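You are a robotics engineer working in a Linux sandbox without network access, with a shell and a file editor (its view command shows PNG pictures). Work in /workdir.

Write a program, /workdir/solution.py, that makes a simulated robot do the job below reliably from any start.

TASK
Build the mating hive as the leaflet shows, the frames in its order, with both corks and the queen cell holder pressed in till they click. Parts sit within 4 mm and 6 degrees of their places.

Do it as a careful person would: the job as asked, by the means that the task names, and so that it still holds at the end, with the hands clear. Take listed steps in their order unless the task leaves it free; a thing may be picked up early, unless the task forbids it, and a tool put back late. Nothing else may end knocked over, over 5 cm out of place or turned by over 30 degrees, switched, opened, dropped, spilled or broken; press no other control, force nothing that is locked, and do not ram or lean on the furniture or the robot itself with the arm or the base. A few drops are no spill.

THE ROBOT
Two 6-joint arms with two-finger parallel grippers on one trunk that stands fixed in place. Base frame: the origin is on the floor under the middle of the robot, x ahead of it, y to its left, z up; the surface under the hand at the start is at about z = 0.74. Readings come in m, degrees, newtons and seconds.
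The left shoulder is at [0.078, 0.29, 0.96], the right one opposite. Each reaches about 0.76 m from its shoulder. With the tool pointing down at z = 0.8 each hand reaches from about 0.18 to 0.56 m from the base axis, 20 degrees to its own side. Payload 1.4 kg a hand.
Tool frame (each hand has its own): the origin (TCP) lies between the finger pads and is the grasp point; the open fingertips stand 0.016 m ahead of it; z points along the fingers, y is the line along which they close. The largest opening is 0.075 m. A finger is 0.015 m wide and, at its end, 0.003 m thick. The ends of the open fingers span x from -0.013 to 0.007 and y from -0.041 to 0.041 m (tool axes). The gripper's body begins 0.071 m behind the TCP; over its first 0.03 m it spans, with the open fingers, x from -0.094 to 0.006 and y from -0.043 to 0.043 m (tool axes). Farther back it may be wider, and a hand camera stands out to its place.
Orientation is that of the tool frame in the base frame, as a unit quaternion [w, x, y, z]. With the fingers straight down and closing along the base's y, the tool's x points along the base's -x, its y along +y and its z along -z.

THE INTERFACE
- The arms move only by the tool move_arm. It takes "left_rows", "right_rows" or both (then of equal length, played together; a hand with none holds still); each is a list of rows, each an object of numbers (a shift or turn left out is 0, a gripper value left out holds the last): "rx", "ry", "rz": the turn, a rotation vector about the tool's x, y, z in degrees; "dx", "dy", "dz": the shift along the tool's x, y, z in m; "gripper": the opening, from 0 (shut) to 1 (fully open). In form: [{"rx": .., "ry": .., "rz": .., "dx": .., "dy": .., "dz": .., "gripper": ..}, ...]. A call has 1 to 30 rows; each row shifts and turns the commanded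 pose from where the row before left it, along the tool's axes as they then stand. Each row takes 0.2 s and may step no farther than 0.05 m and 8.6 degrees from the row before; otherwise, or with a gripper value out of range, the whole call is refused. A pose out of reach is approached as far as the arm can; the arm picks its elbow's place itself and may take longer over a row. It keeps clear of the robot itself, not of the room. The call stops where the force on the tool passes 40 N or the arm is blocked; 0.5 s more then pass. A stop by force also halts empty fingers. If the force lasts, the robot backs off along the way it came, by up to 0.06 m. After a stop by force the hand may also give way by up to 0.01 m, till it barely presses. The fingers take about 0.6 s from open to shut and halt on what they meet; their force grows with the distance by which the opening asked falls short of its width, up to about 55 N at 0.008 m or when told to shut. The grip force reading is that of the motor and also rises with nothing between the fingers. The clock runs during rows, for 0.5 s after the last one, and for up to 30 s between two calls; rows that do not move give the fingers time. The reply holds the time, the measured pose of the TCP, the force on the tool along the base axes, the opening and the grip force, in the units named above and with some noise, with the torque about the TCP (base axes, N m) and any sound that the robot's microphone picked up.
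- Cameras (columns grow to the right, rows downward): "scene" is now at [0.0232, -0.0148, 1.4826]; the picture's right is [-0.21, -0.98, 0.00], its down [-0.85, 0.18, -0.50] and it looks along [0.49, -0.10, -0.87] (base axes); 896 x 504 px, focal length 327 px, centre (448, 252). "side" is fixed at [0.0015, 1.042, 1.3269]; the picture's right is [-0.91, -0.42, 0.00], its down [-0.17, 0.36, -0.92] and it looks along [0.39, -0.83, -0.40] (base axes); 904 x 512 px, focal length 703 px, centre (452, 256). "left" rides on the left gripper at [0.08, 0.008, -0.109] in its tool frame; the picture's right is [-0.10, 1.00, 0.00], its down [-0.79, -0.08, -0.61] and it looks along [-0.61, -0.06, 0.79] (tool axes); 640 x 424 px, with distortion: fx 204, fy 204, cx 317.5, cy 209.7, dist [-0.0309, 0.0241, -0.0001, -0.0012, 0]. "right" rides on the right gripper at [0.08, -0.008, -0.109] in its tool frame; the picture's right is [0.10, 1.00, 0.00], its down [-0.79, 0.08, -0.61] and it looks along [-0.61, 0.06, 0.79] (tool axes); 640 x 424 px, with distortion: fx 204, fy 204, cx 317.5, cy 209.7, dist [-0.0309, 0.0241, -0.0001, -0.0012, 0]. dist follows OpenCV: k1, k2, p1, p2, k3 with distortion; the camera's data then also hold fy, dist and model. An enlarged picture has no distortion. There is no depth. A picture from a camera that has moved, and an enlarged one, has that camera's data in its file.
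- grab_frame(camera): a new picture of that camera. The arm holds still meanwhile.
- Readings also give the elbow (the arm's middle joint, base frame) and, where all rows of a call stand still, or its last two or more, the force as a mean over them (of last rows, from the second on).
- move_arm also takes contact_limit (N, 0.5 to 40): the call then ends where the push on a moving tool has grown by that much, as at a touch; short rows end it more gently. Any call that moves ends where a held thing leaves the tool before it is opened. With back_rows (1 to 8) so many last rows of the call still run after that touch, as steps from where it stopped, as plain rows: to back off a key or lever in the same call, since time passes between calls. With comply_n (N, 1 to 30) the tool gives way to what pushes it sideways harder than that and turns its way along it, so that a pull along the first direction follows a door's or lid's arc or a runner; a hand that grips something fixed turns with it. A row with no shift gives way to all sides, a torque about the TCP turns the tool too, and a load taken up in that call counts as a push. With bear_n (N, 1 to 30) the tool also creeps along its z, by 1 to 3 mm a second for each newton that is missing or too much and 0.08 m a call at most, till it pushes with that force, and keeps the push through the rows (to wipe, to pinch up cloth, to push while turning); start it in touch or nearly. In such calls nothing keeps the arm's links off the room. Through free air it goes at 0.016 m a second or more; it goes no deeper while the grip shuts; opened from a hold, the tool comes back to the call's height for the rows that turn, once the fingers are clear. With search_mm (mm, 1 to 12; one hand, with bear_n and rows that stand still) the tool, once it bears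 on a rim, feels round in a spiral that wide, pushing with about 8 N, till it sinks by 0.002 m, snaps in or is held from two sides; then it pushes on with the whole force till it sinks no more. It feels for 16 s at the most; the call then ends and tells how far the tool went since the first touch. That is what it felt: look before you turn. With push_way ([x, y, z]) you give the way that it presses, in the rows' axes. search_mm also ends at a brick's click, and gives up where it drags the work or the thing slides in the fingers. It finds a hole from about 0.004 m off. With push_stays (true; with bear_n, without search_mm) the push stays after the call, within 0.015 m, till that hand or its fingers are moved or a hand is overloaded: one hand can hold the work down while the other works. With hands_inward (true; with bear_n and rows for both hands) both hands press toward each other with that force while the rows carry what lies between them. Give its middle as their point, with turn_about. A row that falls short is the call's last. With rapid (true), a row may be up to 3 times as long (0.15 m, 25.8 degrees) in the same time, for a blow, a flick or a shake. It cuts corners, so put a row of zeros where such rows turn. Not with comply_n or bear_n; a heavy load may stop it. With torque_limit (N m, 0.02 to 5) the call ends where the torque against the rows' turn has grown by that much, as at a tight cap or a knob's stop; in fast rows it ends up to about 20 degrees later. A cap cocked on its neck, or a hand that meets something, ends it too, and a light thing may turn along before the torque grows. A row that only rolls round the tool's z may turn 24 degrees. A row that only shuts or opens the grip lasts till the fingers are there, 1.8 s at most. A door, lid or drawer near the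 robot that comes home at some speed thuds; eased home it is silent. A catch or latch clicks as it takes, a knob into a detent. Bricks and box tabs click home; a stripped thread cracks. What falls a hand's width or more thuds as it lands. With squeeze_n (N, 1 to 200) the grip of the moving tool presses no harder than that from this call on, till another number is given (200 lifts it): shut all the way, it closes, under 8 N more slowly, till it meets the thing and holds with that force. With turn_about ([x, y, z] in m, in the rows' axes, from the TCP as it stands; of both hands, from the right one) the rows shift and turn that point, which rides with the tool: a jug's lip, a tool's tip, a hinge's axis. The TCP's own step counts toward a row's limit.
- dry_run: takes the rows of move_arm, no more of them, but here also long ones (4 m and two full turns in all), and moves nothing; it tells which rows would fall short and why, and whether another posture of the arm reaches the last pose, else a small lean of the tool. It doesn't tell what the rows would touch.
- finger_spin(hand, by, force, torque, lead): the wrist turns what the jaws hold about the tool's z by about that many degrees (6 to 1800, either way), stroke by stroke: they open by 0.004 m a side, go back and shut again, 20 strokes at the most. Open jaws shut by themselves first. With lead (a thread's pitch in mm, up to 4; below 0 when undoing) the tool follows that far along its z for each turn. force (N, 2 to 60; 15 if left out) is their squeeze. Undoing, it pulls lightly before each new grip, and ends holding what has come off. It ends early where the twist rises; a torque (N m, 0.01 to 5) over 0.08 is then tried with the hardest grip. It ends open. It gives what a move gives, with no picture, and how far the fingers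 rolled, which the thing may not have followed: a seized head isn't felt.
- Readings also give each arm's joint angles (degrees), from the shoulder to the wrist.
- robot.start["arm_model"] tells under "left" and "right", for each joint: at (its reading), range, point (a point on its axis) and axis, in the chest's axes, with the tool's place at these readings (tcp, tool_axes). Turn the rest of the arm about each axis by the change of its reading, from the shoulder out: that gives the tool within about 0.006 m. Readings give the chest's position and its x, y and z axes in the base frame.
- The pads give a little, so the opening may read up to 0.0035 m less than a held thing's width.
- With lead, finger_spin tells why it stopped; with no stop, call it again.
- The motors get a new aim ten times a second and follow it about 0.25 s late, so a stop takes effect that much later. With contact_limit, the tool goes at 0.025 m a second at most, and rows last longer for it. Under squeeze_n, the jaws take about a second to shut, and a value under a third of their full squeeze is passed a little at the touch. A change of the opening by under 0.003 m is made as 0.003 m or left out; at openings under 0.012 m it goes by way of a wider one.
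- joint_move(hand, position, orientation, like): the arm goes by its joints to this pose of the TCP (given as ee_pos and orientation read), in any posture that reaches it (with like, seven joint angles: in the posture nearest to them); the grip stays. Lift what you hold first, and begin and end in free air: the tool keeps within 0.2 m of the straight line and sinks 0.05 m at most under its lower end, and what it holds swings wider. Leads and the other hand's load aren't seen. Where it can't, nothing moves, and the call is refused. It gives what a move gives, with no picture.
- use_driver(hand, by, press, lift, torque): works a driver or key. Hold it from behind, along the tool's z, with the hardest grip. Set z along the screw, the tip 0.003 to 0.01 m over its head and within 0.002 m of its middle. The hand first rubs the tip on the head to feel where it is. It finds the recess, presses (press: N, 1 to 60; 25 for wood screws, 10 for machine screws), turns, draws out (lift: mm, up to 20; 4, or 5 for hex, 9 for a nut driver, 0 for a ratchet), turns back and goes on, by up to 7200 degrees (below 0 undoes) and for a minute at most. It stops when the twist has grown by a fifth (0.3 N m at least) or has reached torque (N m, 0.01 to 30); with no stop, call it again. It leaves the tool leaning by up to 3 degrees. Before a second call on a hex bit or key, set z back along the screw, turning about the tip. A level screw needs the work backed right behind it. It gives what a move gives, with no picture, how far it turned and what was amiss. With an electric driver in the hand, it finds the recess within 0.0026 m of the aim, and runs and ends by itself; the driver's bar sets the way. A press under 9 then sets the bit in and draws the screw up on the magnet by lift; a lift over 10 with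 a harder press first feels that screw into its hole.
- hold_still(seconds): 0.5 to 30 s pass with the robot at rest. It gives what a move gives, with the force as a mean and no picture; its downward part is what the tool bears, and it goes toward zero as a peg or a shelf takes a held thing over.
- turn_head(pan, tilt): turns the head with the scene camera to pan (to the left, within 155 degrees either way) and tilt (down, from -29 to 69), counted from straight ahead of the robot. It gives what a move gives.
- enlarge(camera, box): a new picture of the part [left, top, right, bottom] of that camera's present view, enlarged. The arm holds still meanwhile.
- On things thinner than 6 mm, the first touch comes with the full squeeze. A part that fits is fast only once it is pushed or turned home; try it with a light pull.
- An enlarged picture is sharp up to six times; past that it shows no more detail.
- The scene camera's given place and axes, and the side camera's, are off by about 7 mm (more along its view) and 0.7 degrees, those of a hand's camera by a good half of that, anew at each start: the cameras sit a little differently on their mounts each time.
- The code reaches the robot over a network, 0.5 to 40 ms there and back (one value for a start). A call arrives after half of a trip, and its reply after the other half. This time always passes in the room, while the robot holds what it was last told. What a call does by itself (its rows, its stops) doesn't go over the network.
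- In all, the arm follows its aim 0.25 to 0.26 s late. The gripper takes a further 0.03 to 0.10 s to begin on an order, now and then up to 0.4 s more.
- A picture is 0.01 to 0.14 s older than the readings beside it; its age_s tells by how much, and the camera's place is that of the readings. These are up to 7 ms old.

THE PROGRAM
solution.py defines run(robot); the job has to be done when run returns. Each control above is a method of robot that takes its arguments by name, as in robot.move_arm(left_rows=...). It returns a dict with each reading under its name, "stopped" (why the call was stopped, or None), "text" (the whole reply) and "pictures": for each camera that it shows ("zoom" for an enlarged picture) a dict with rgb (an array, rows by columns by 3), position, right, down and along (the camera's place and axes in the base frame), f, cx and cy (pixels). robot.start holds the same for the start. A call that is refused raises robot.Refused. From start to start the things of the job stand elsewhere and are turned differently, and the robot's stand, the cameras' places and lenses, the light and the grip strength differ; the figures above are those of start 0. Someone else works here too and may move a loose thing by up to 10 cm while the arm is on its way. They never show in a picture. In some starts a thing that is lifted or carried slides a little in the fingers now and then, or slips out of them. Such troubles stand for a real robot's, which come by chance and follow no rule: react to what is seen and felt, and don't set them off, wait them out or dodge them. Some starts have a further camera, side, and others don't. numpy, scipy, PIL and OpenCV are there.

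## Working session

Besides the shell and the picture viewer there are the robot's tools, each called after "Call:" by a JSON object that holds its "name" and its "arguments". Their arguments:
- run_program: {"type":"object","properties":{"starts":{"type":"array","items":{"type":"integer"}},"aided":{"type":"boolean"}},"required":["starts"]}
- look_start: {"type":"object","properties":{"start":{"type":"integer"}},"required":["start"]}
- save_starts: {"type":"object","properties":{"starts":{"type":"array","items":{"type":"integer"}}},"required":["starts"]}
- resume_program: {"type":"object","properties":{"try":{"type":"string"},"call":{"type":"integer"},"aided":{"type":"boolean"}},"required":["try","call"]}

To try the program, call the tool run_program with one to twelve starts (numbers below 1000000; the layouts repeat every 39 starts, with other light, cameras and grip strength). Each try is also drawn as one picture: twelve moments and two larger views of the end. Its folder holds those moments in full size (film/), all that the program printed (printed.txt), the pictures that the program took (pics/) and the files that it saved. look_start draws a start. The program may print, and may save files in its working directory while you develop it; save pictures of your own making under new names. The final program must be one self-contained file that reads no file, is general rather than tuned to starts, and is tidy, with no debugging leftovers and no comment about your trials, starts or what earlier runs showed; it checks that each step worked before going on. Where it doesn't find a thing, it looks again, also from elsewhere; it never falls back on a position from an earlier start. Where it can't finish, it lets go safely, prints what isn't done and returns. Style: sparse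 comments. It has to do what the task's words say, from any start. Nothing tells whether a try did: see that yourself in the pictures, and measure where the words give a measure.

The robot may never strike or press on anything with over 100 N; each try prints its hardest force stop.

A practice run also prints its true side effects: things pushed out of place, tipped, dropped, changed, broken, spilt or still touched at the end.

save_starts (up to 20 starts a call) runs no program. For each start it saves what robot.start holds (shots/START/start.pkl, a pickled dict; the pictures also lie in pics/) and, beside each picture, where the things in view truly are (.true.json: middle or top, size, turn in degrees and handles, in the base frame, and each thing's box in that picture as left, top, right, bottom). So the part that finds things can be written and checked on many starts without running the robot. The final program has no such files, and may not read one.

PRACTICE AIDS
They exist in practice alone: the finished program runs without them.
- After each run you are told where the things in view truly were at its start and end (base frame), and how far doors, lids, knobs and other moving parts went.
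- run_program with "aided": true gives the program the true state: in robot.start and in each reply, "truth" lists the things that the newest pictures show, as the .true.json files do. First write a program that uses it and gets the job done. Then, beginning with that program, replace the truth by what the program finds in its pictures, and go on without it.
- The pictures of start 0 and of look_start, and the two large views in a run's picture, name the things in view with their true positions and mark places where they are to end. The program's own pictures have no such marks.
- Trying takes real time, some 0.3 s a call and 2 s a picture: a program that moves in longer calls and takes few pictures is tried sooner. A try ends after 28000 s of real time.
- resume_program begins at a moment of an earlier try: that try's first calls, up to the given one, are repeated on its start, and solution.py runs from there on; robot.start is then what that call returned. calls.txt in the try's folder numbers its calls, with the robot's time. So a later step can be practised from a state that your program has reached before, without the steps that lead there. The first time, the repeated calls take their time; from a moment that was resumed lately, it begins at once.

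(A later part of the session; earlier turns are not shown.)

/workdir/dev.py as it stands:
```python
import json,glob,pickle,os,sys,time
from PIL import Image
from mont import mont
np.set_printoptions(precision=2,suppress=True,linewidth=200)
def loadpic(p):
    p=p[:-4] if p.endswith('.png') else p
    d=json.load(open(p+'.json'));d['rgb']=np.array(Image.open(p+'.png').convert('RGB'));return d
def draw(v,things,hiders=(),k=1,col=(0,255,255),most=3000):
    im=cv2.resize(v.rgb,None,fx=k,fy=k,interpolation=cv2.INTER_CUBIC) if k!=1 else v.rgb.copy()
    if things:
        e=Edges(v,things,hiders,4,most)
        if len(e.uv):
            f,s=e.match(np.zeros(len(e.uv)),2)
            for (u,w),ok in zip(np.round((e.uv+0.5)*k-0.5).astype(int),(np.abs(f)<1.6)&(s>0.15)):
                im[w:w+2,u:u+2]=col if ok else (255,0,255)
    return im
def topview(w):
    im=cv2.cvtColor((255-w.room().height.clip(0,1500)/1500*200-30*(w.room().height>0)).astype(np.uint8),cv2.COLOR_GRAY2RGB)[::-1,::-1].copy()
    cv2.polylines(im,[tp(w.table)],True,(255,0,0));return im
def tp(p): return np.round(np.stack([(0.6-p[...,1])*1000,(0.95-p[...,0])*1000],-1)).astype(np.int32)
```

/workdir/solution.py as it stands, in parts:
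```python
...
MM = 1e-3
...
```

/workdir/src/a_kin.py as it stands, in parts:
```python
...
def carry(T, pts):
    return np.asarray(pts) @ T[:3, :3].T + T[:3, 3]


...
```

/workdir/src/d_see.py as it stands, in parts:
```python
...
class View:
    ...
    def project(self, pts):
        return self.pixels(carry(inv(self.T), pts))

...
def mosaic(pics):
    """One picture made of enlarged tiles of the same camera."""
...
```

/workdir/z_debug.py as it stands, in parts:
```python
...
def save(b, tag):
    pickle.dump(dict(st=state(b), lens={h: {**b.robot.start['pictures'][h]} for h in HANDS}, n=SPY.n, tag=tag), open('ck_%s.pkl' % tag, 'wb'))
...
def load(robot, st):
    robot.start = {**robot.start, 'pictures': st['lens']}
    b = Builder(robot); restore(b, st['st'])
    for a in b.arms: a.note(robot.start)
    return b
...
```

```bash
cd /workdir; cat src/f_world.py src/g_hand.py
```

```text
# ---------------------------------------------------------------- the job and the things on the table

FRAME_ORDER = ['feeder', 'honey frame', 'dark frame', 'dark frame', 'dark frame', 'honey frame', 'wax frame', 'dummy']
BAR_PAINT = {'feeder': 'green', 'honey frame': 'yellow', 'dark frame': 'red', 'wax frame': 'white', 'dummy': 'blue'}
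ENTRANCE, VENT, CROWN = at(125, 0, 24) @ turn(Z, 90), at(-125, 0, 24) @ turn(Z, -90), at(0, 0, 116)

# The leaflet's steps: each part and its place in the hive, whose x points to the landing board.
STEPS = ([('side wall', at(0, 57, 24)), ('side wall', at(0, -57, 24)), ('vent wall', VENT), ('entrance wall', ENTRANCE),
          ('vent slide', VENT @ at(0, -7.2, 0)), ('entrance slide', ENTRANCE @ at(0, -7.2, 0))]
         + [(name, at(28 * k - 98, 0, 36) @ turn(Z, 90)) for k, name in enumerate(FRAME_ORDER)]
         + [('crown board', CROWN), ('cork', CROWN @ at(-84, 0, 0.2)), ('cork', CROWN @ at(84, 0, 0.2)),
            ('holder', CROWN @ at(0, 0, 6)), ('roof', at(0, 0, 104))])

# How far above its place a part is clear of what guides it (mm), and the turns that leave it the same.
DEPTH = {'side wall': 104, 'vent wall': 104, 'entrance wall': 104, 'vent slide': 36, 'entrance slide': 36, 'crown board': 12,
         'cork': 6, 'holder': 23, 'roof': 24, **dict.fromkeys(BAR_PAINT, 80)}
GATE = {'holder': 6, **dict.fromkeys(BAR_PAINT, 12)}
PRESSED, ROUND = ('cork', 'holder'), ('cork', 'holder', 'crown board')
PARENT = {'vent slide': 'vent wall', 'entrance slide': 'entrance wall', 'cork': 'crown board', 'holder': 'crown board'}
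TURNS = {'side wall': 2, 'crown board': 2, 'roof': 2, 'cork': 12, 'holder': 12, **dict.fromkeys(BAR_PAINT, 2)}


def alike(name, T):
    n = TURNS.get(name, 1)
    return [T @ turn(Z, 360 * k / n) for k in range(n)]


def way_in(name):
    return [Z * (DEPTH[name] + 8) * s * MM for s in ((0.5, 1) if DEPTH[name] > 30 else (1,))]


def way_out(thing):
    lift = 84 if thing.base and thing.base.name == 'rack' else 30
    return way_in(thing.name) if thing.base and thing.base.name == 'hive' else [Z * lift * MM]


def slack(thing):
    """The ways in which a thing may be off from where it is thought to be."""
    if thing.base is not None:
        play = {'stand': ((2.5, 0.6, 0.1), (1.2, 0.1, 0.4)), 'rack': ((1.5, 2, 0.2), (1.5, 0.1, 1))}
        return leeway(*play.get(thing.base.name, ((0.6, 0.6, 0.2 if thing.home else 2), (0.4, 0.4, 0.3))), thing.T)
    if thing.name not in DEPTH:
        return leeway((2.5, 2.5, 0.2), (0.03, 0.03, 0.7))
    level = thing.T[2, 2] > 0.999 and thing.sure
    return leeway((3, 3, 0.3), (0.2, 0.2, 1.5)) if level else leeway((3, 3, 1.5), (4, 4, 4))


RACK_SLOTS = [at(0, 36 * k - 126, 12) for k in range(8)]
STAND_SLOTS = [('side wall', at(0, 50, 8)), ('side wall', at(0, 98, 8)), ('entrance wall', at(62, 0, 8)), ('vent wall', at(-62, 0, 8))]
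ANY_FRAME = frame_shape('any', [block(102, 15, (68, 80), 'any'), block(88, 14, (0, 68), 'comb')])
TOP_BAR = {name: frame_shape(paint, [block(102, 20 if name == 'feeder' else 15, (68, 80), paint)]) for name, paint in BAR_PAINT.items()}
PLATFORM = Thing('platform', Shape([block((-150, 172), 950, (810, 832), 'black')]), np.eye(4))
WALL = Shape([block((0, 1000), (-300, 0), (1690, 1700), 'black')])

FLAT = [Y, -Y]
SLIDE_RESTS = [(0, 1, .4), (0, 1, -.1), -Y, X, -X, (.8, .6, .2), (-.8, .6, .2)]
RESTS = {'entrance slide': SLIDE_RESTS, 'vent slide': SLIDE_RESTS, 'holder': [(1, 0, .2)], 'cork': [Z, X]}


def rests(name, fallen=False):
    """The ways in which a thing may lie on the table."""
    ups = RESTS.get(name, [Z])
    if fallen and ('wall' in name or name in BAR_PAINT):
        ups = [Z] + FLAT
    if fallen and name in PRESSED:
        ups = ups + [-Z]
    return [[Thing(name, SHAPES[name], lying(SHAPES[name], up))] for up in ups]


def filled(name, content):
    return [[Thing(name, SHAPES[name], np.eye(4))] + [Thing(n, SHAPES.get(n, ANY_FRAME), T) for n, T in content]]


def upright(T, z=None):
    return pose((T[0, 3], T[1, 3], T[2, 3] if z is None else z), turn(Z, yaw_of(T)))


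class World:
    """What is known of the things on the table."""

    def __init__(self):
        self.things, self.site = [], None
        self.level, self.table = np.eye(4), np.zeros((0, 2))

    def __getitem__(self, name):
        return next((t for t in self.things if t.name == name), None)

    def known(self, but=()):
        return [t for t in self.things if t.T is not None and t not in but]

    def place(self, local):
        """Where a place in the hive will be once the hive stands at its site."""
        return (self['hive'].T if self.site is None else self.site) @ local

    def room(self, but=(), step=None):
        """The room as it is, or as it will be when the step with that part's name begins."""
        things = self.known(but)
        if step is not None:
            done = list(itertools.takewhile(lambda s: s[0] != step, STEPS))
            done.append(('hive', np.eye(4)))
            things = [t for t in things if t.name not in dict(done)] + [Thing(n, SHAPES[n], self.place(T)) for n, T in done]
        edge = min([-0.7] + [t.corners[:, 1].min() for t in self.known()]) - 0.02
        return Room(things + [PLATFORM] + [Thing('wall', WALL, pose(Y * edge))])

    def top(self):
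        """The sides of the part of the table that has been seen, bare or with things on it."""
        self.table = np.vstack([self.table] + [t.corners[:, :2] for t in self.known() if t.centre[2] < 0.82 and t.sure])
        hull = ConvexHull(self.table)
        self.table = self.table[hull.vertices]
        return hull.equations

    def family(self, thing):
        base = thing.base or thing
        return [base] + [t for t in self.known() if t.base is base]

    def add(self, things):
        for t in things[1:]:
            t.base = things[0]
        self.things += things

    def survey(self, view):
        """Finds the big things in a picture of the whole table and levels the camera by them."""
        colours = Colours(view, [PLATFORM])
        facing = lambda x: np.sin(x[:, 2]) < -0.85
        for groups, allowed, least in ((rests('roof'), anywhere, 0.6), (rests('crown board'), anywhere, 0.6), (rests('hive'), anywhere, 0.6),
                                       (filled('stand', STAND_SLOTS), anywhere, 0.65), (rests('leaflet'), facing, 0.3),
                                       (filled('rack', [('', T) for T in RACK_SLOTS]), anywhere, 0.5)):
            if self[groups[0][0].name] is None:
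                merit, things = find(colours, groups, self.known() + [PLATFORM], allowed, good=max(least + 0.25, 0.75))
                if merit > least:
                    self.add(self.read_rack(colours, things[0]) if things[0].name == 'rack' else things)
            colours.cover(self.known())
        bases = [t for t in self.known() if t.base is None]
        for base in bases:
            eye = view.T[:3, 3]
            foot = eye + (base.T[:3, 3] - eye) * (TABLE_Z - eye[2]) / (base.T[2, 3] - eye[2])
            self.move(base, pose(foot, upright(base.T)))
        for wide, slack in ((True, 3), (False, 3), (False, 2)):
            unknowns = [Unknown([view], view.T[:3, 3], leeway((0, 0, 7), (0.5, 0.5, 0)))]
            unknowns += [Unknown(self.family(b), b.centre, leeway((slack, slack, 0), (0, 0, 0.5))) for b in bases]
            fit([view], [t for t in self.known() if t.name != 'leaflet'], [PLATFORM], unknowns, 120, wide)
        self.level = inv(view.told) @ view.T
        grid = np.stack(np.meshgrid(np.arange(0.16, 0.8, 0.005), np.arange(-0.76, 0.5, 0.005), [TABLE_Z]), -1)[:, :, 0]
        wood = ndimage.median_filter((colours.like(0) * colours.open).ravel()[colours.index(grid)], 5) > 0.25
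        ours = np.all(grid[..., :2] @ self.top()[:, :2].T + self.top()[:, 2] < 0, -1)
        table = ndimage.binary_propagation(ours, mask=ours | ndimage.binary_opening(wood | ours, np.ones((7, 7))))
        self.table = np.vstack([self.table, grid[ndimage.binary_erosion(table, np.ones((3, 3)), 4), :2]])

    def review(self, view):
        """Checks the known things against a new picture of the whole table, and finds again what has moved."""
        def fits(kin, ways):
            before = [t.T for t in kin]
            shares = fit([view], kin, self.known(kin) + [PLATFORM], [Unknown(kin, kin[0].centre, ways)], 200, tries=2)
            good = merit_of(shares) > 0.55 or sum(n for _, n in shares.values()) < 20 and kin[0].sure
            if not good or gap(before[0], kin[0].T)[0] < 3 * MM:
                for t, T in zip(kin, before):
                    t.T = T
            return good

        for base in [t for t in self.known() if t.base is None and t.name != 'leaflet']:
            kin = self.family(base)
            if not fits(kin, leeway((4, 4, 0), (0, 0, 2))):
                if base.name in DEPTH:
                    self.things.remove(base)
                else:
                    self.trace(view, base, [PLATFORM])
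        for part in [t for t in self.known() if t.base is not None and not t.sure]:
            part.sure = fits([part], leeway((2, 1, 1), (1, 1, 1), part.T))
            if not part.sure:
                self.things.remove(part)
        self.search(view, fallen=True)

    def trace(self, view, base, hiders):
        """Looks for a thing, with all that it holds, near where it was."""
        kin = self.family(base)
        origin, hiders = inv(upright(base.T, TABLE_Z)), self.known(kin) + hiders
        merit, found = find(Colours(view, hiders), [[Thing(t.name, t.shape, origin @ t.T) for t in kin]], hiders, around(base.centre, 0.15))
        if merit > 0.6:
            self.move(base, found[0].T)
        return merit > 0.6

    def move(self, base, T):
        M = T @ inv(base.T)
        for t in self.family(base):
            t.T = M @ t.T

    @staticmethod
    def read_rack(colours, rack):
        """Tells the frames in the rack by the paint of their top bars, and which slots are empty."""
        like = np.zeros((len(RACK_SLOTS), len(FRAME_ORDER)))
        for k, slot in enumerate(RACK_SLOTS):
            bar = colours.index(carry(rack.T @ slot, [(x * MM, 0, 0.08) for x in range(-48, 49, 2)]))
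            like[k] = [np.percentile(colours.like(PAINTS.index(BAR_PAINT[name])).ravel()[bar], 70) for name in FRAME_ORDER]
        things = [rack]
        for k, n in zip(*linear_sum_assignment(-np.log(like + 0.003))):
            frame = Thing(FRAME_ORDER[n], SHAPES[FRAME_ORDER[n]], rack.T @ RACK_SLOTS[k])
            bar = Thing('bar', TOP_BAR[frame.name], frame.T)
            if merit_of(fit([colours.view], [bar], [rack], [Unknown([bar], bar.centre, leeway((1.5, 1.5, 0), (0, 0, 1)))], 200)) > 0.25:
                things.append(frame)
        return things

    def missing(self):
        names = [name for name, _ in STEPS] + ['tray']
        for t in self.known():
            if t.name in names:
                names.remove(t.name)
        return names

    def search(self, view, hiders=(), fallen=False, least=0.5):
        """Looks in a picture for the loose parts that aren't known yet, and takes the plainest first."""
        hiders = [PLATFORM] + list(hiders)
        colours = Colours(view, self.known() + hiders)
        found = {}
        while self.missing():
            for name in self.missing():
                if name not in found:
                    lean = 10 if 'slide' in name else 0.5 if name == 'tray' else 4 if name in PRESSED or fallen else 0.5
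                    found[name] = find(colours, rests(name, fallen), self.known() + hiders, anywhere, lean)
            merit, things = found.pop(max(self.missing(), key=lambda n: found[n][0]))
            if merit < least:
                break
            thing = things[0]
            thing.sure, thing.T = merit > 0.72, Room(self.known()).settled(thing, view.T[:3, 3])
            self.add(things)
            colours.cover(things)
            found = {n: f for n, f in found.items() if f[1] is None
                     or np.linalg.norm(f[1][0].centre - thing.centre) > thing.shape.radius + f[1][0].shape.radius}

    def nooks(self, eye):
        """Spots on the table where a part may lie, those that can't be seen from eye first."""
        spots = np.array(list(itertools.product(np.arange(0.18, 0.76, 0.016), np.arange(-0.8, 0.5, 0.016), [TABLE_Z + 0.008])))
        top, room = self.top(), self.room()
        spots = spots[np.all(spots[:, :2] @ top[:, :2].T + top[:, 2] < 0.06, 1) & room.over(spots[:, None], 1)]
        return spots, np.where(room.shows(eye, spots + 0.006 * unit(eye - spots.mean(0)) * (-1, -1, 0)), 0.02, 1)


# ---------------------------------------------------------------- the gripper and the room that it moves in

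def blade(rings, s):
    """A finger, from rings of (z, x of its back, thickness)."""
    return Shape([Solid([(x, s * (y + 0.25), z) for z, back, thick in pair for x in (back, 6) for y in (0, thick)], 'black')
                  for pair in zip(rings, rings[1:])])


FINGER_FACE = {s: blade(((15.6, -5.7, 2.45), (0, -19.6, 5.3), (-11.5, -26.1, 7.4), (-30, -38.7, 15.2), (-50, -60, 23.5)), s) for s in BOTH}
FINGER = {s: blade(((16, -6, 2.6), (-11.5, -33, 7.6), (-28, -51, 15), (-48, -93, 24), (-71, -95, 28)), s) for s in BOTH}
PALM = Shape([block((-95, 7), 90, (-101, -68), 'black'), peg(-44, 0, ((60, -166), (60, -101)), 'black')])
LENS = Shape([block((-15, 60), 24, (-136, -118), 'black'), block((60, 96), 44, (-142, -104), 'black')])


def gripper(T, width, fingers=FINGER):
    return [Thing('finger', fingers[s], T @ pose(Y * s * width / 2)) for s in BOTH] + [Thing('palm', PALM, T)]


def dots(shape, least, growth):
    """Points on a shape's surface, the farther from the origin the sparser, and their spacing."""
    rng = np.random.default_rng(0)
    pts = [shape.corners, shape.pts]
    for s in shape.hard:
        inner = np.sum(s.corners[rng.integers(len(s.corners), size=(3000, 3))] * rng.dirichlet(np.ones(3), 3000)[..., None], 1)
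        pts.append(inner[s.depth(inner) > -1e-4])
    pts = np.vstack(pts)
    pace = least * MM + growth * np.linalg.norm(pts, axis=1)
    free, keep = np.ones(len(pts), bool), []
    while free.any():
        keep.append(free.argmax())
        free &= np.linalg.norm(pts - pts[keep[-1]], axis=1) > pace[keep[-1]]
    return pts[keep], pace[keep]


class Hull:
    """Points on the gripper, which follow its opening."""

    def __init__(self, least, growth):
        finger, rest = dots(FINGER[1], least, growth), dots(Shape(PALM.hard + LENS.hard), least, growth)
        self.pts = np.vstack([finger[0], finger[0] * (1, -1, 1), rest[0]])
        self.size = np.concatenate([finger[1], finger[1], rest[1]])
        self.side = np.repeat([0.5, -0.5, 0], [len(finger[0]), len(finger[0]), len(rest[0])])

    def at(self, T, width):
        T = np.asarray(T)
        local = self.pts + (np.broadcast_to(width, len(T))[:, None] * self.side)[..., None] * Y
        return local @ T[:, :3, :3].transpose(0, 2, 1) + T[:, None, :3, 3]


FINE, COARSE = Hull(4, 0.14), Hull(7, 0.26)


def placed(Ts, pts):
    return pts @ Ts[:, :3, :3].transpose(0, 2, 1) + Ts[:, None, :3, 3]


def eyes_of(Ts):
    return placed(Ts, np.array([[0.08, 0, -0.109]]))[:, 0]


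def limbs(p):
    """Middles of balls of 5 cm radius round the arm's links, from the foot to the wrist."""
    steps = [(1, 2, s) for s in np.linspace(0, 1, 6)] + [(2, 3, s) for s in np.linspace(0.2, 1, 5)] + [(3, 4, 0.9)]
    return np.stack([p[:, 0] - 0.05 * Z] + [p[:, a] * (1 - s) + p[:, b] * s for a, b, s in steps], 1)


def balls(chain, q, width, load=np.zeros((0, 3))):
    """The whole arm and its load as balls: middles (n by k by 3) and radii."""
    T, points = chain.forward(q)
    return np.hstack([limbs(points), COARSE.at(T, width), placed(T, load)]), np.r_[np.full(13, 0.05), 0.45 * COARSE.size, np.full(len(load), 0.004)]


def apart(a, ra, b, rb):
    """The least gap between two sets of balls, for each of n cases."""
    a, b = a.astype(np.float32), b.astype(np.float32)
    square = np.sum(a * a, -1)[..., None] + np.sum(b * b, -1)[..., None, :] - 2 * a @ np.swapaxes(b, -1, -2)
    return (np.sqrt(np.maximum(square, 0)) - np.add.outer(ra, rb).astype(np.float32)).min((-1, -2))


MAST = np.array([(-0.01, 0, z) for z in np.arange(0.85, 1.5, 0.05)]), np.full(13, 0.05)


class Room:
    """The height of what stands on the table, also grown by some margins, in a grid of millimetres."""

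    LOW, CELLS = np.array([0.1, -0.95]), np.array([850, 1550])
    MARGINS = (1, 4, 10, 22, 46)
    GRADES = ((0, 1), (1, 2), (2, 2), (3, 3))

    def __init__(self, things):
        height = np.full(self.CELLS, 0, np.uint16)
        for thing in things:
            for solid in thing.shape.hard:
                corners = carry(thing.T, solid.corners)
                (a, b), (c, d) = self.cell(corners.min(0)), self.cell(corners.max(0)) + 1
                n = solid.planes[:, :3] @ thing.T[:3, :3].T
                x, y = (np.arange(a, c) * MM + self.LOW[0])[:, None], np.arange(b, d) * MM + self.LOW[1]
                top, bottom = np.full((c - a, d - b), corners[:, 2].max()), np.full((c - a, d - b), -1.0)
                for (nx, ny, nz), e in zip(n, solid.planes[:, 3] - n @ thing.T[:3, 3]):
                    z = -(nx * x + ny * y + e) / (nz if abs(nz) > 1e-6 else 1e-6)
                    top, bottom = (np.minimum(top, z), bottom) if nz > -1e-6 else (top, np.maximum(bottom, z))
                height[a:c, b:d] = np.maximum(height[a:c, b:d], np.where(top >= bottom, (top - TABLE_Z).clip(0) * 1e4, 0))
        self.height = height
        self.maps = np.array([cv2.dilate(height, np.ones((2 * round(0.85 * r) + 1,) * 2)) + 10 * r for r in self.MARGINS])

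    def cell(self, p):
        return ((p[..., :2] - self.LOW) / MM + 0.5).astype(np.int32).clip(0, self.CELLS - 1)

    def over(self, pts, margin):
        """Whether all points of each set are clear, by the margin with that index."""
        c = self.cell(pts)
        return np.all((pts[..., 2] - TABLE_Z) * 1e4 > self.maps[margin, c[..., 0], c[..., 1]], -1)

    def bare(self, pts):
        c = self.cell(pts)
        return np.all(self.maps[2, c[..., 0], c[..., 1]] == 10 * self.MARGINS[2], -1)

    def shows(self, eyes, spots):
        """Whether the lines of sight from eyes to spots are free."""
        way = eyes - spots
        way = way * np.minimum(1, 0.16 / way[..., 2:].clip(MM))
        return self.over((spots + 3 * MM * Z)[..., None, :] + way[..., None, :] * np.linspace(0.07, 1, 24)[:, None], 0)

    def settled(self, thing, eye):
        """The thing's lowest pose along the line of sight that is free of the table and of low things."""
        shifts = np.outer(np.arange(-15, 16) * MM, unit(eye - thing.centre))
        pts = carry(thing.T, thing.shape.pts) + shifts[:, None]
        ground = np.min([self.height[tuple(self.cell(pts + d).T)].T for d in 2 * MM * np.array([X, -X, Y, -Y])], 0) * 1e-4
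        free = np.all(pts[..., 2] > TABLE_Z - 0.4 * MM + np.where(ground < 0.035, ground, 0), 1)
        return shifted(thing.T, shifts[free.argmax()]) if free.any() else thing.T

    def clear(self, chain, q, width, grade, load=None):
        """Whether the arm, and points that it carries, are clear of the things and the robot at joint angles q."""
        width, grade = np.broadcast_to(width, len(q)), np.broadcast_to(grade, len(q))
        if len(q) > 500:
            return np.concatenate([self.clear(chain, *[a[k:k + 500] for a in (q, width, grade)], load) for k in range(0, len(q), 500)])
        T, points = chain.forward(q)
        arm, grades = limbs(points), np.array(self.GRADES)[grade]
        good = self.over(FINE.at(T, width), grades[:, (FINE.pts[:, 2] < -0.008).astype(int)]) & self.over(arm[:, 5:], 4)
        if load is not None:
            good &= self.over(placed(T, load), grades[:, :1])
        i = np.flatnonzero(good)
        hull = COARSE.at(T[i], width[i])
        if load is not None:
            hull = np.hstack([hull, placed(T[i], load)])
        size = np.full(hull.shape[1], 0.012)
        good[i] = ((apart(hull, size, arm[i, :8], np.full(8, 0.05)) > 0) & (apart(hull, size, *MAST) > 0.01)
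                   & (apart(arm[i, 4:], np.full(9, 0.05), *MAST) > 0))
        return good
```

```bash
cd /workdir; grep -n -A3 "'cork'\|'holder'\|'crown board'\|'roof'\|'tray'\|'rack'" src/c_shapes.py | cut -c1-260 | head -40; grep -n "^def \|^class \|^    def \|^import\|^from" src/a_kin.py src/b_solid.py src/d_see.py src/e_find.py | cut -d: -f3- | cut -c1-150; cat lg.sh; ls runs | tail -5; nproc; free -g
```

```text
100:    return Shape([peg(0, 0, ((14, 0), (14, 5.8)), 'cork'), peg(0, 0, ((24, 5.8), (24, 20.8)), 'cork')])
101-
102-
103-def holder_shape():
--
113:    'hive': hive_shape(), 'rack': rack_shape(), 'stand': stand_shape(), 'tray': tray_shape(), 'leaflet': leaflet_shape(),
114-    'side wall': side_shape(), 'entrance wall': end_shape('yellow', 13, 0, 8), 'vent wall': end_shape('green', 11, 14, 40),
115-    'entrance slide': slide_shape('scarlet', [(-6, 5, 7), (6, 5, 7)]), 'feeder': feeder_shape(),
116-    'vent slide': slide_shape('blue', itertools.product((-7, 0, 7), (18.5, 26.5, 34.5), [3])),
--
120:    'crown board': crown_shape(), 'cork': cork_shape(), 'holder': holder_shape(), 'roof': roof_shape(),
121-}
import functools
import itertools
import cv2
import numpy as np
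from scipy import ndimage
from scipy.optimize import linear_sum_assignment
from scipy.spatial import ConvexHull
from scipy.spatial.transform import Rotation
def unit(v):
def rot(vec):
def rotvec(R):
def pose(p=(0, 0, 0), R=None):
def at(x=0.0, y=0.0, z=0.0):
def turn(axis, degrees):
def inv(T):
def carry(T, pts):
def shifted(T, d):
def yaw_of(T):
def gap(A, B):
def blend(A, B, s):
def tool_pose(p, z, y):
def arm_base(hand):
def arm_chain(hand, q):
    def lean(t):
def arm_solve(hand, T):
class Chain:
    def __init__(self, hand):
    def offset(self):
    def shift(self):
    def forward(self, q):
    def solve(self, T):
    def effect(self, q):
    def travel(self, degrees):
    def ways(self, q):
    def learn(self, q, T, doubt):
class Solid:
    def __init__(self, corners, paint, smooth=False):
    def depth(self, pts):
def block(xs, ys, zs, paint):
def slab(outline, ys, paint):
def beam(outline, xs, paint):
def peg(x, y, rings, paint):
def bore(x, z, across, thick):
class Shape:
    def __init__(self, solids, marks=()):
class Thing:
    def __init__(self, name, shape, T=None):
    def centre(self):
    def corners(self):
    def off(self, T):
def tone(rgb):
class View:
    def __init__(self, pic):
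    def pixels(self, local):
    def project(self, pts):
    def rays(self, uv):
    def on_level(self, uv, z):
    def inside(self, uv, rim=3):
    def cast(self, uv, things):
class Edges:
    def __init__(self, view, things, hiders, reach, most):
    def measure(self):
    def pull(self):
    def match(self, offset, width):
def leeway(mm, degrees, axes=None):
def motion(twist, pivot):
class Unknown:
    def __init__(self, members, pivot, ways):
    def leave(self, member):
    def set(self, x):
    def effect(self, edges, things):
def hunt(sets, J, x, rng):
def merit_of(shares):
def fit(views, things, hiders, unknowns, most=500, wide=True, tries=1):
def descend(views, things, hiders, unknowns, most, wide, rng):
def mosaic(pics):
def in_region(p):
class Colours:
    def __init__(self, view, known):
    def cover(self, things):
    def like(self, paint):
    def odds(self, paint):
    def index(self, pts):
def turned_about_z(pts, angle):
def templates(view, group, rng, turns, count=110):
def propose(colours, group, rng, allowed, most=4, turns=16):
    def judge(x):
    def seeds(paint, n):
def lying(shape, up):
def sight_axes(view, p):
def anywhere(x):
def around(p, radius):
def find(colours, groups, hiders, allowed=anywhere, lean=0.5, good=0.85):
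#!/bin/bash
# lg.sh run [from to] : summary, or details between call numbers
if [ -z "$2" ]; then grep -E 'STEP|RECOVER|REVIEW|INSERTED|STOPPED|TEXT|SKIPPED|END|NOTE' runs/$1/log.txt | sed -E 's/np.float64//g; s/([0-9]\.[0-9]{4})[0-9]+/\1/g; s/array//g' | cut -c1-${W:-170}
else awk -v a=$2 -v b=$3 '$1>=a && $1<=b' runs/$1/log.txt | sed -E 's/ +/ /g; s/\[ /[/g; s/ \]/]/g; s/-0\. /0 /g; s/-0\.\]/0]/g; s/\. / /g; s/ [0-9.]+s$//' | cut -c1-${W:-170}; fi
013_start15
013_start16
013_start17
013_start18
013_start19
2
               total        used        free      shared  buff/cache   available
Mem:               3           0           3           0           0           3
Swap:              0           0           0
```

```bash
cd /workdir; sed -n 60,121p src/c_shapes.py | cut -c1-200; cat ed.py
```

```text
def rack_shape():
    solids = [block(128, 296, (0, 6.5), 'pine')]
    for s in BOTH:
        solids += [block(span(s, 52, 62), 296, (67, 80), 'pine')]
        solids += [block(span(s, 52, 62), span(t, 133, 148), (6.5, 67), 'pine') for t in BOTH]
        solids += [block(span(s, 52, 62), (36 * k - 9, 36 * k + 9), (80, 84), 'pine') for k in range(-3, 4)]
    return Shape(solids)


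def stand_shape():
    solids = [block(243, (-26.5, 118), (0, 8), 'pine')]
    for s, t in itertools.product(BOTH, BOTH):
        solids += [block((62 * s + 31 * u, 62 * s + 45 * u), span(t, 5.8, 11.8), (8, 30), 'oak') for u in BOTH]
        solids += [block(span(s, 63, 77), (y + 5.8 * t, y + 11.8 * t), (8, 30), 'oak') for y in (50, 98)]
    return Shape(solids)


def tray_shape():
    solids = [block(235, 44, (0, 8), 'pine'), block((-117.5, -67.5), 44, (8, 28), 'pine')]
    solids += [block((x - 16, x + 16), span(s, 1.8, 9), (8, 32), 'pine') for x in (40.5, 94.5) for s in BOTH]
    return Shape(solids, [peg(-92.5, 0, ((14.2, 27), (14.2, 28.05)), 'hole')])


def crown_shape():
    solids = [block(218, 124, (0, 6), 'pine')]
    for s in BOTH:
        solids += [block(span(s, 109, 130), 82, (0, 6), 'pine'), peg(42 * s, 0, ((13.6, 6), (13.6, 22)), 'knob'),
                   peg(42 * s, 0, ((18, 22), (18, 27)), 'knob')]
    return Shape(solids, [peg(x, 0, ((d, 1), (d, 6.05)), 'hole') for x, d in ((-84, 16), (0, 13.7), (84, 16))])


def roof_shape():
    return Shape([beam([(0, 53), (0, 48), (83 * s, 23), (83 * s, 18)], (-149, 149), 'slate') for s in BOTH]
                 + [block(297, 20, (48, 72), 'ridge'),
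                    beam([(-78, 0), (78, 0), (78, 19), (0, 48), (-78, 19)], (-144, 144), 'ridge')])


def cork_shape():
    return Shape([peg(0, 0, ((14, 0), (14, 5.8)), 'cork'), peg(0, 0, ((24, 5.8), (24, 20.8)), 'cork')])


def holder_shape():
    return Shape([peg(0, 0, ((21.6, 0), (21.6, 15.4)), 'orange'), peg(0, 0, ((12, -5.6), (12, 0)), 'orange'),
                  peg(0, 0, ((9.7, -5.6), (8, -18.6), (3, -23)), 'cell')])


def leaflet_shape():
    return Shape([beam([(0, 4), (1, 3), (146, 267), (145, 268)], (-210, 210), 'paper')])


SHAPES = {
    'hive': hive_shape(), 'rack': rack_shape(), 'stand': stand_shape(), 'tray': tray_shape(), 'leaflet': leaflet_shape(),
    'side wall': side_shape(), 'entrance wall': end_shape('yellow', 13, 0, 8), 'vent wall': end_shape('green', 11, 14, 40),
    'entrance slide': slide_shape('scarlet', [(-6, 5, 7), (6, 5, 7)]), 'feeder': feeder_shape(),
    'vent slide': slide_shape('blue', itertools.product((-7, 0, 7), (18.5, 26.5, 34.5), [3])),
    'honey frame': comb_frame('yellow', 'wax', 18), 'dark frame': comb_frame('red', 'comb', 18),
    'wax frame': comb_frame('white', 'wax', 3),
    'dummy': frame_shape('blue', [block(102, 15, (68, 80), 'blue'), block(88, 8.6, (0, 68), 'blue')]),
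    'crown board': crown_shape(), 'cork': cork_shape(), 'holder': holder_shape(), 'roof': roof_shape(),
}
def sub(f,a,b):
    f=f if '.' in f else next(x for x in __import__('glob').glob('src/%s_*.py'%f))
    s=open(f).read(); assert s.count(a)==1,(f,s.count(a),a); open(f,'w').write(s.replace(a,b))
def between(f,a,b,new):
    f=f if '.' in f else next(x for x in __import__('glob').glob('src/%s_*.py'%f))
    s=open(f).read(); i=s.index(a); j=s.index(b,i+1) if b else len(s); open(f,'w').write(s[:i]+new+s[j:])
```

View /workdir/start0/pics/000_scene.png

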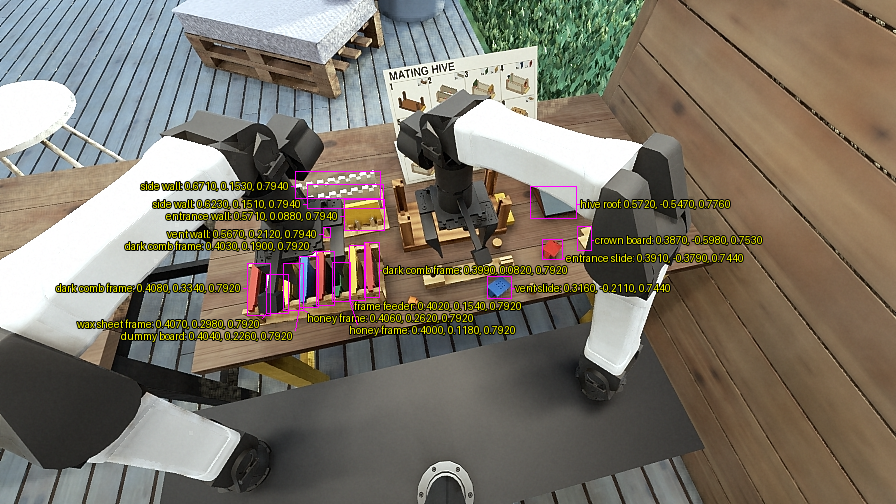

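```bash
cd /workdir; cat t_world.py | head -30; cat dev2.py | head -40; ls runs/007_start1 runs/007_start1/pics | head -40; ls *.png *.jpg | head -50
```

```text
exec(open('t_col.py').read().split('\nif __name__')[0])
os.makedirs('ws',exist_ok=True)
for s in map(int,sys.argv[1].split(',')):
    v=mos(s);t0=time.time();w=World();w.survey(v);w.search(v)
    tr=truth(s);err=[min((t.centre-o.centre for o in w.known() if o.name==t.name),key=np.linalg.norm,default=np.ones(3)) for t in tr]
    h=w['hive'].T;lf=(inv(h)@w['leaflet'].T)
    print(s,'hive',(h[:2,3]*1e3).round(),round(yaw_of(h)),'err',(np.mean(err,0)*1e3).round(1),(np.std(err,0)*1e3).round(1),'missing',w.missing(),'unsure',[t.name for t in w.known() if not t.sure],'%.0fs'%(time.time()-t0),flush=True)
    pickle.dump([(t.name,t.T,t.base and t.base.name,t.sure) for t in w.things],open('ws/%d.pkl'%s,'wb'));w.top();np.save('ws/%d.npy'%s,w.table)
    cv2.polylines(v.rgb,[v.project(np.c_[w.table,np.full(len(w.table),.74)]).astype(np.int32)],True,(255,255,0),4)
    Image.fromarray(draw(v,w.known(),most=500)).save('ws/%d.jpg'%s,quality=90)
import glob
for f in sorted(glob.glob('src/[a-x]_*.py')): exec(compile(open(f).read(),f,'exec'))
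exec(open('dev.py').read())
runs/007_start1:
calls.txt
film
film.png
pics
printed.txt
solution.py

runs/007_start1/pics:
000_left.json
000_left.png
000_right.json
000_right.png
000_scene.json
000_scene.png
000_side.json
000_side.png
007_zoom.json
007_zoom.png
008_zoom.json
008_zoom.png
009_zoom.json
009_zoom.png
010_zoom.json
010_zoom.png
011_zoom.json
011_zoom.png
012_zoom.json
012_zoom.pngls: cannot access '*.png': No such file or directory
ls: cannot access '*.jpg': No such file or directory
```

```bash
cd /workdir; cat > t_leaf.py <<'E'
exec(open('dev2.py').read())
out=[]
for s in range(20):
    th=pickle.load(open('ws/%d.pkl'%s,'rb')); T=[t[1] for t in th if t[0]=='leaflet'][0]
    d='runs/%s_start%d/pics/'%('007' if s<10 else '013',s)
    import json
    fs=sorted(glob.glob(d+'*_zoom.png'))[-6:]
    pics=[]
    for f in fs:
        j=json.load(open(f[:-4]+'.json')); j['rgb']=np.array(Image.open(f).convert('RGB')); pics.append(j)
    v=mosaic(pics)
    c=carry(T,np.array([(-210,145,268),(210,145,268),(210,0,4),(-210,0,4)])*MM)
    uv=v.project(c).astype(np.float32)
    W,H=630,450
    im=cv2.warpPerspective(v.rgb,cv2.getPerspectiveTransform(uv,np.float32([(0,0),(W,0),(W,H),(0,H)])),(W,H))
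    out.append(im)
Image.fromarray(np.vstack([np.hstack(out[i:i+3]) for i in (0,3,12)])).save('/tmp/leaf.jpg',quality=88)
E
python3 t_leaf.py
```

```text
(no output)
```

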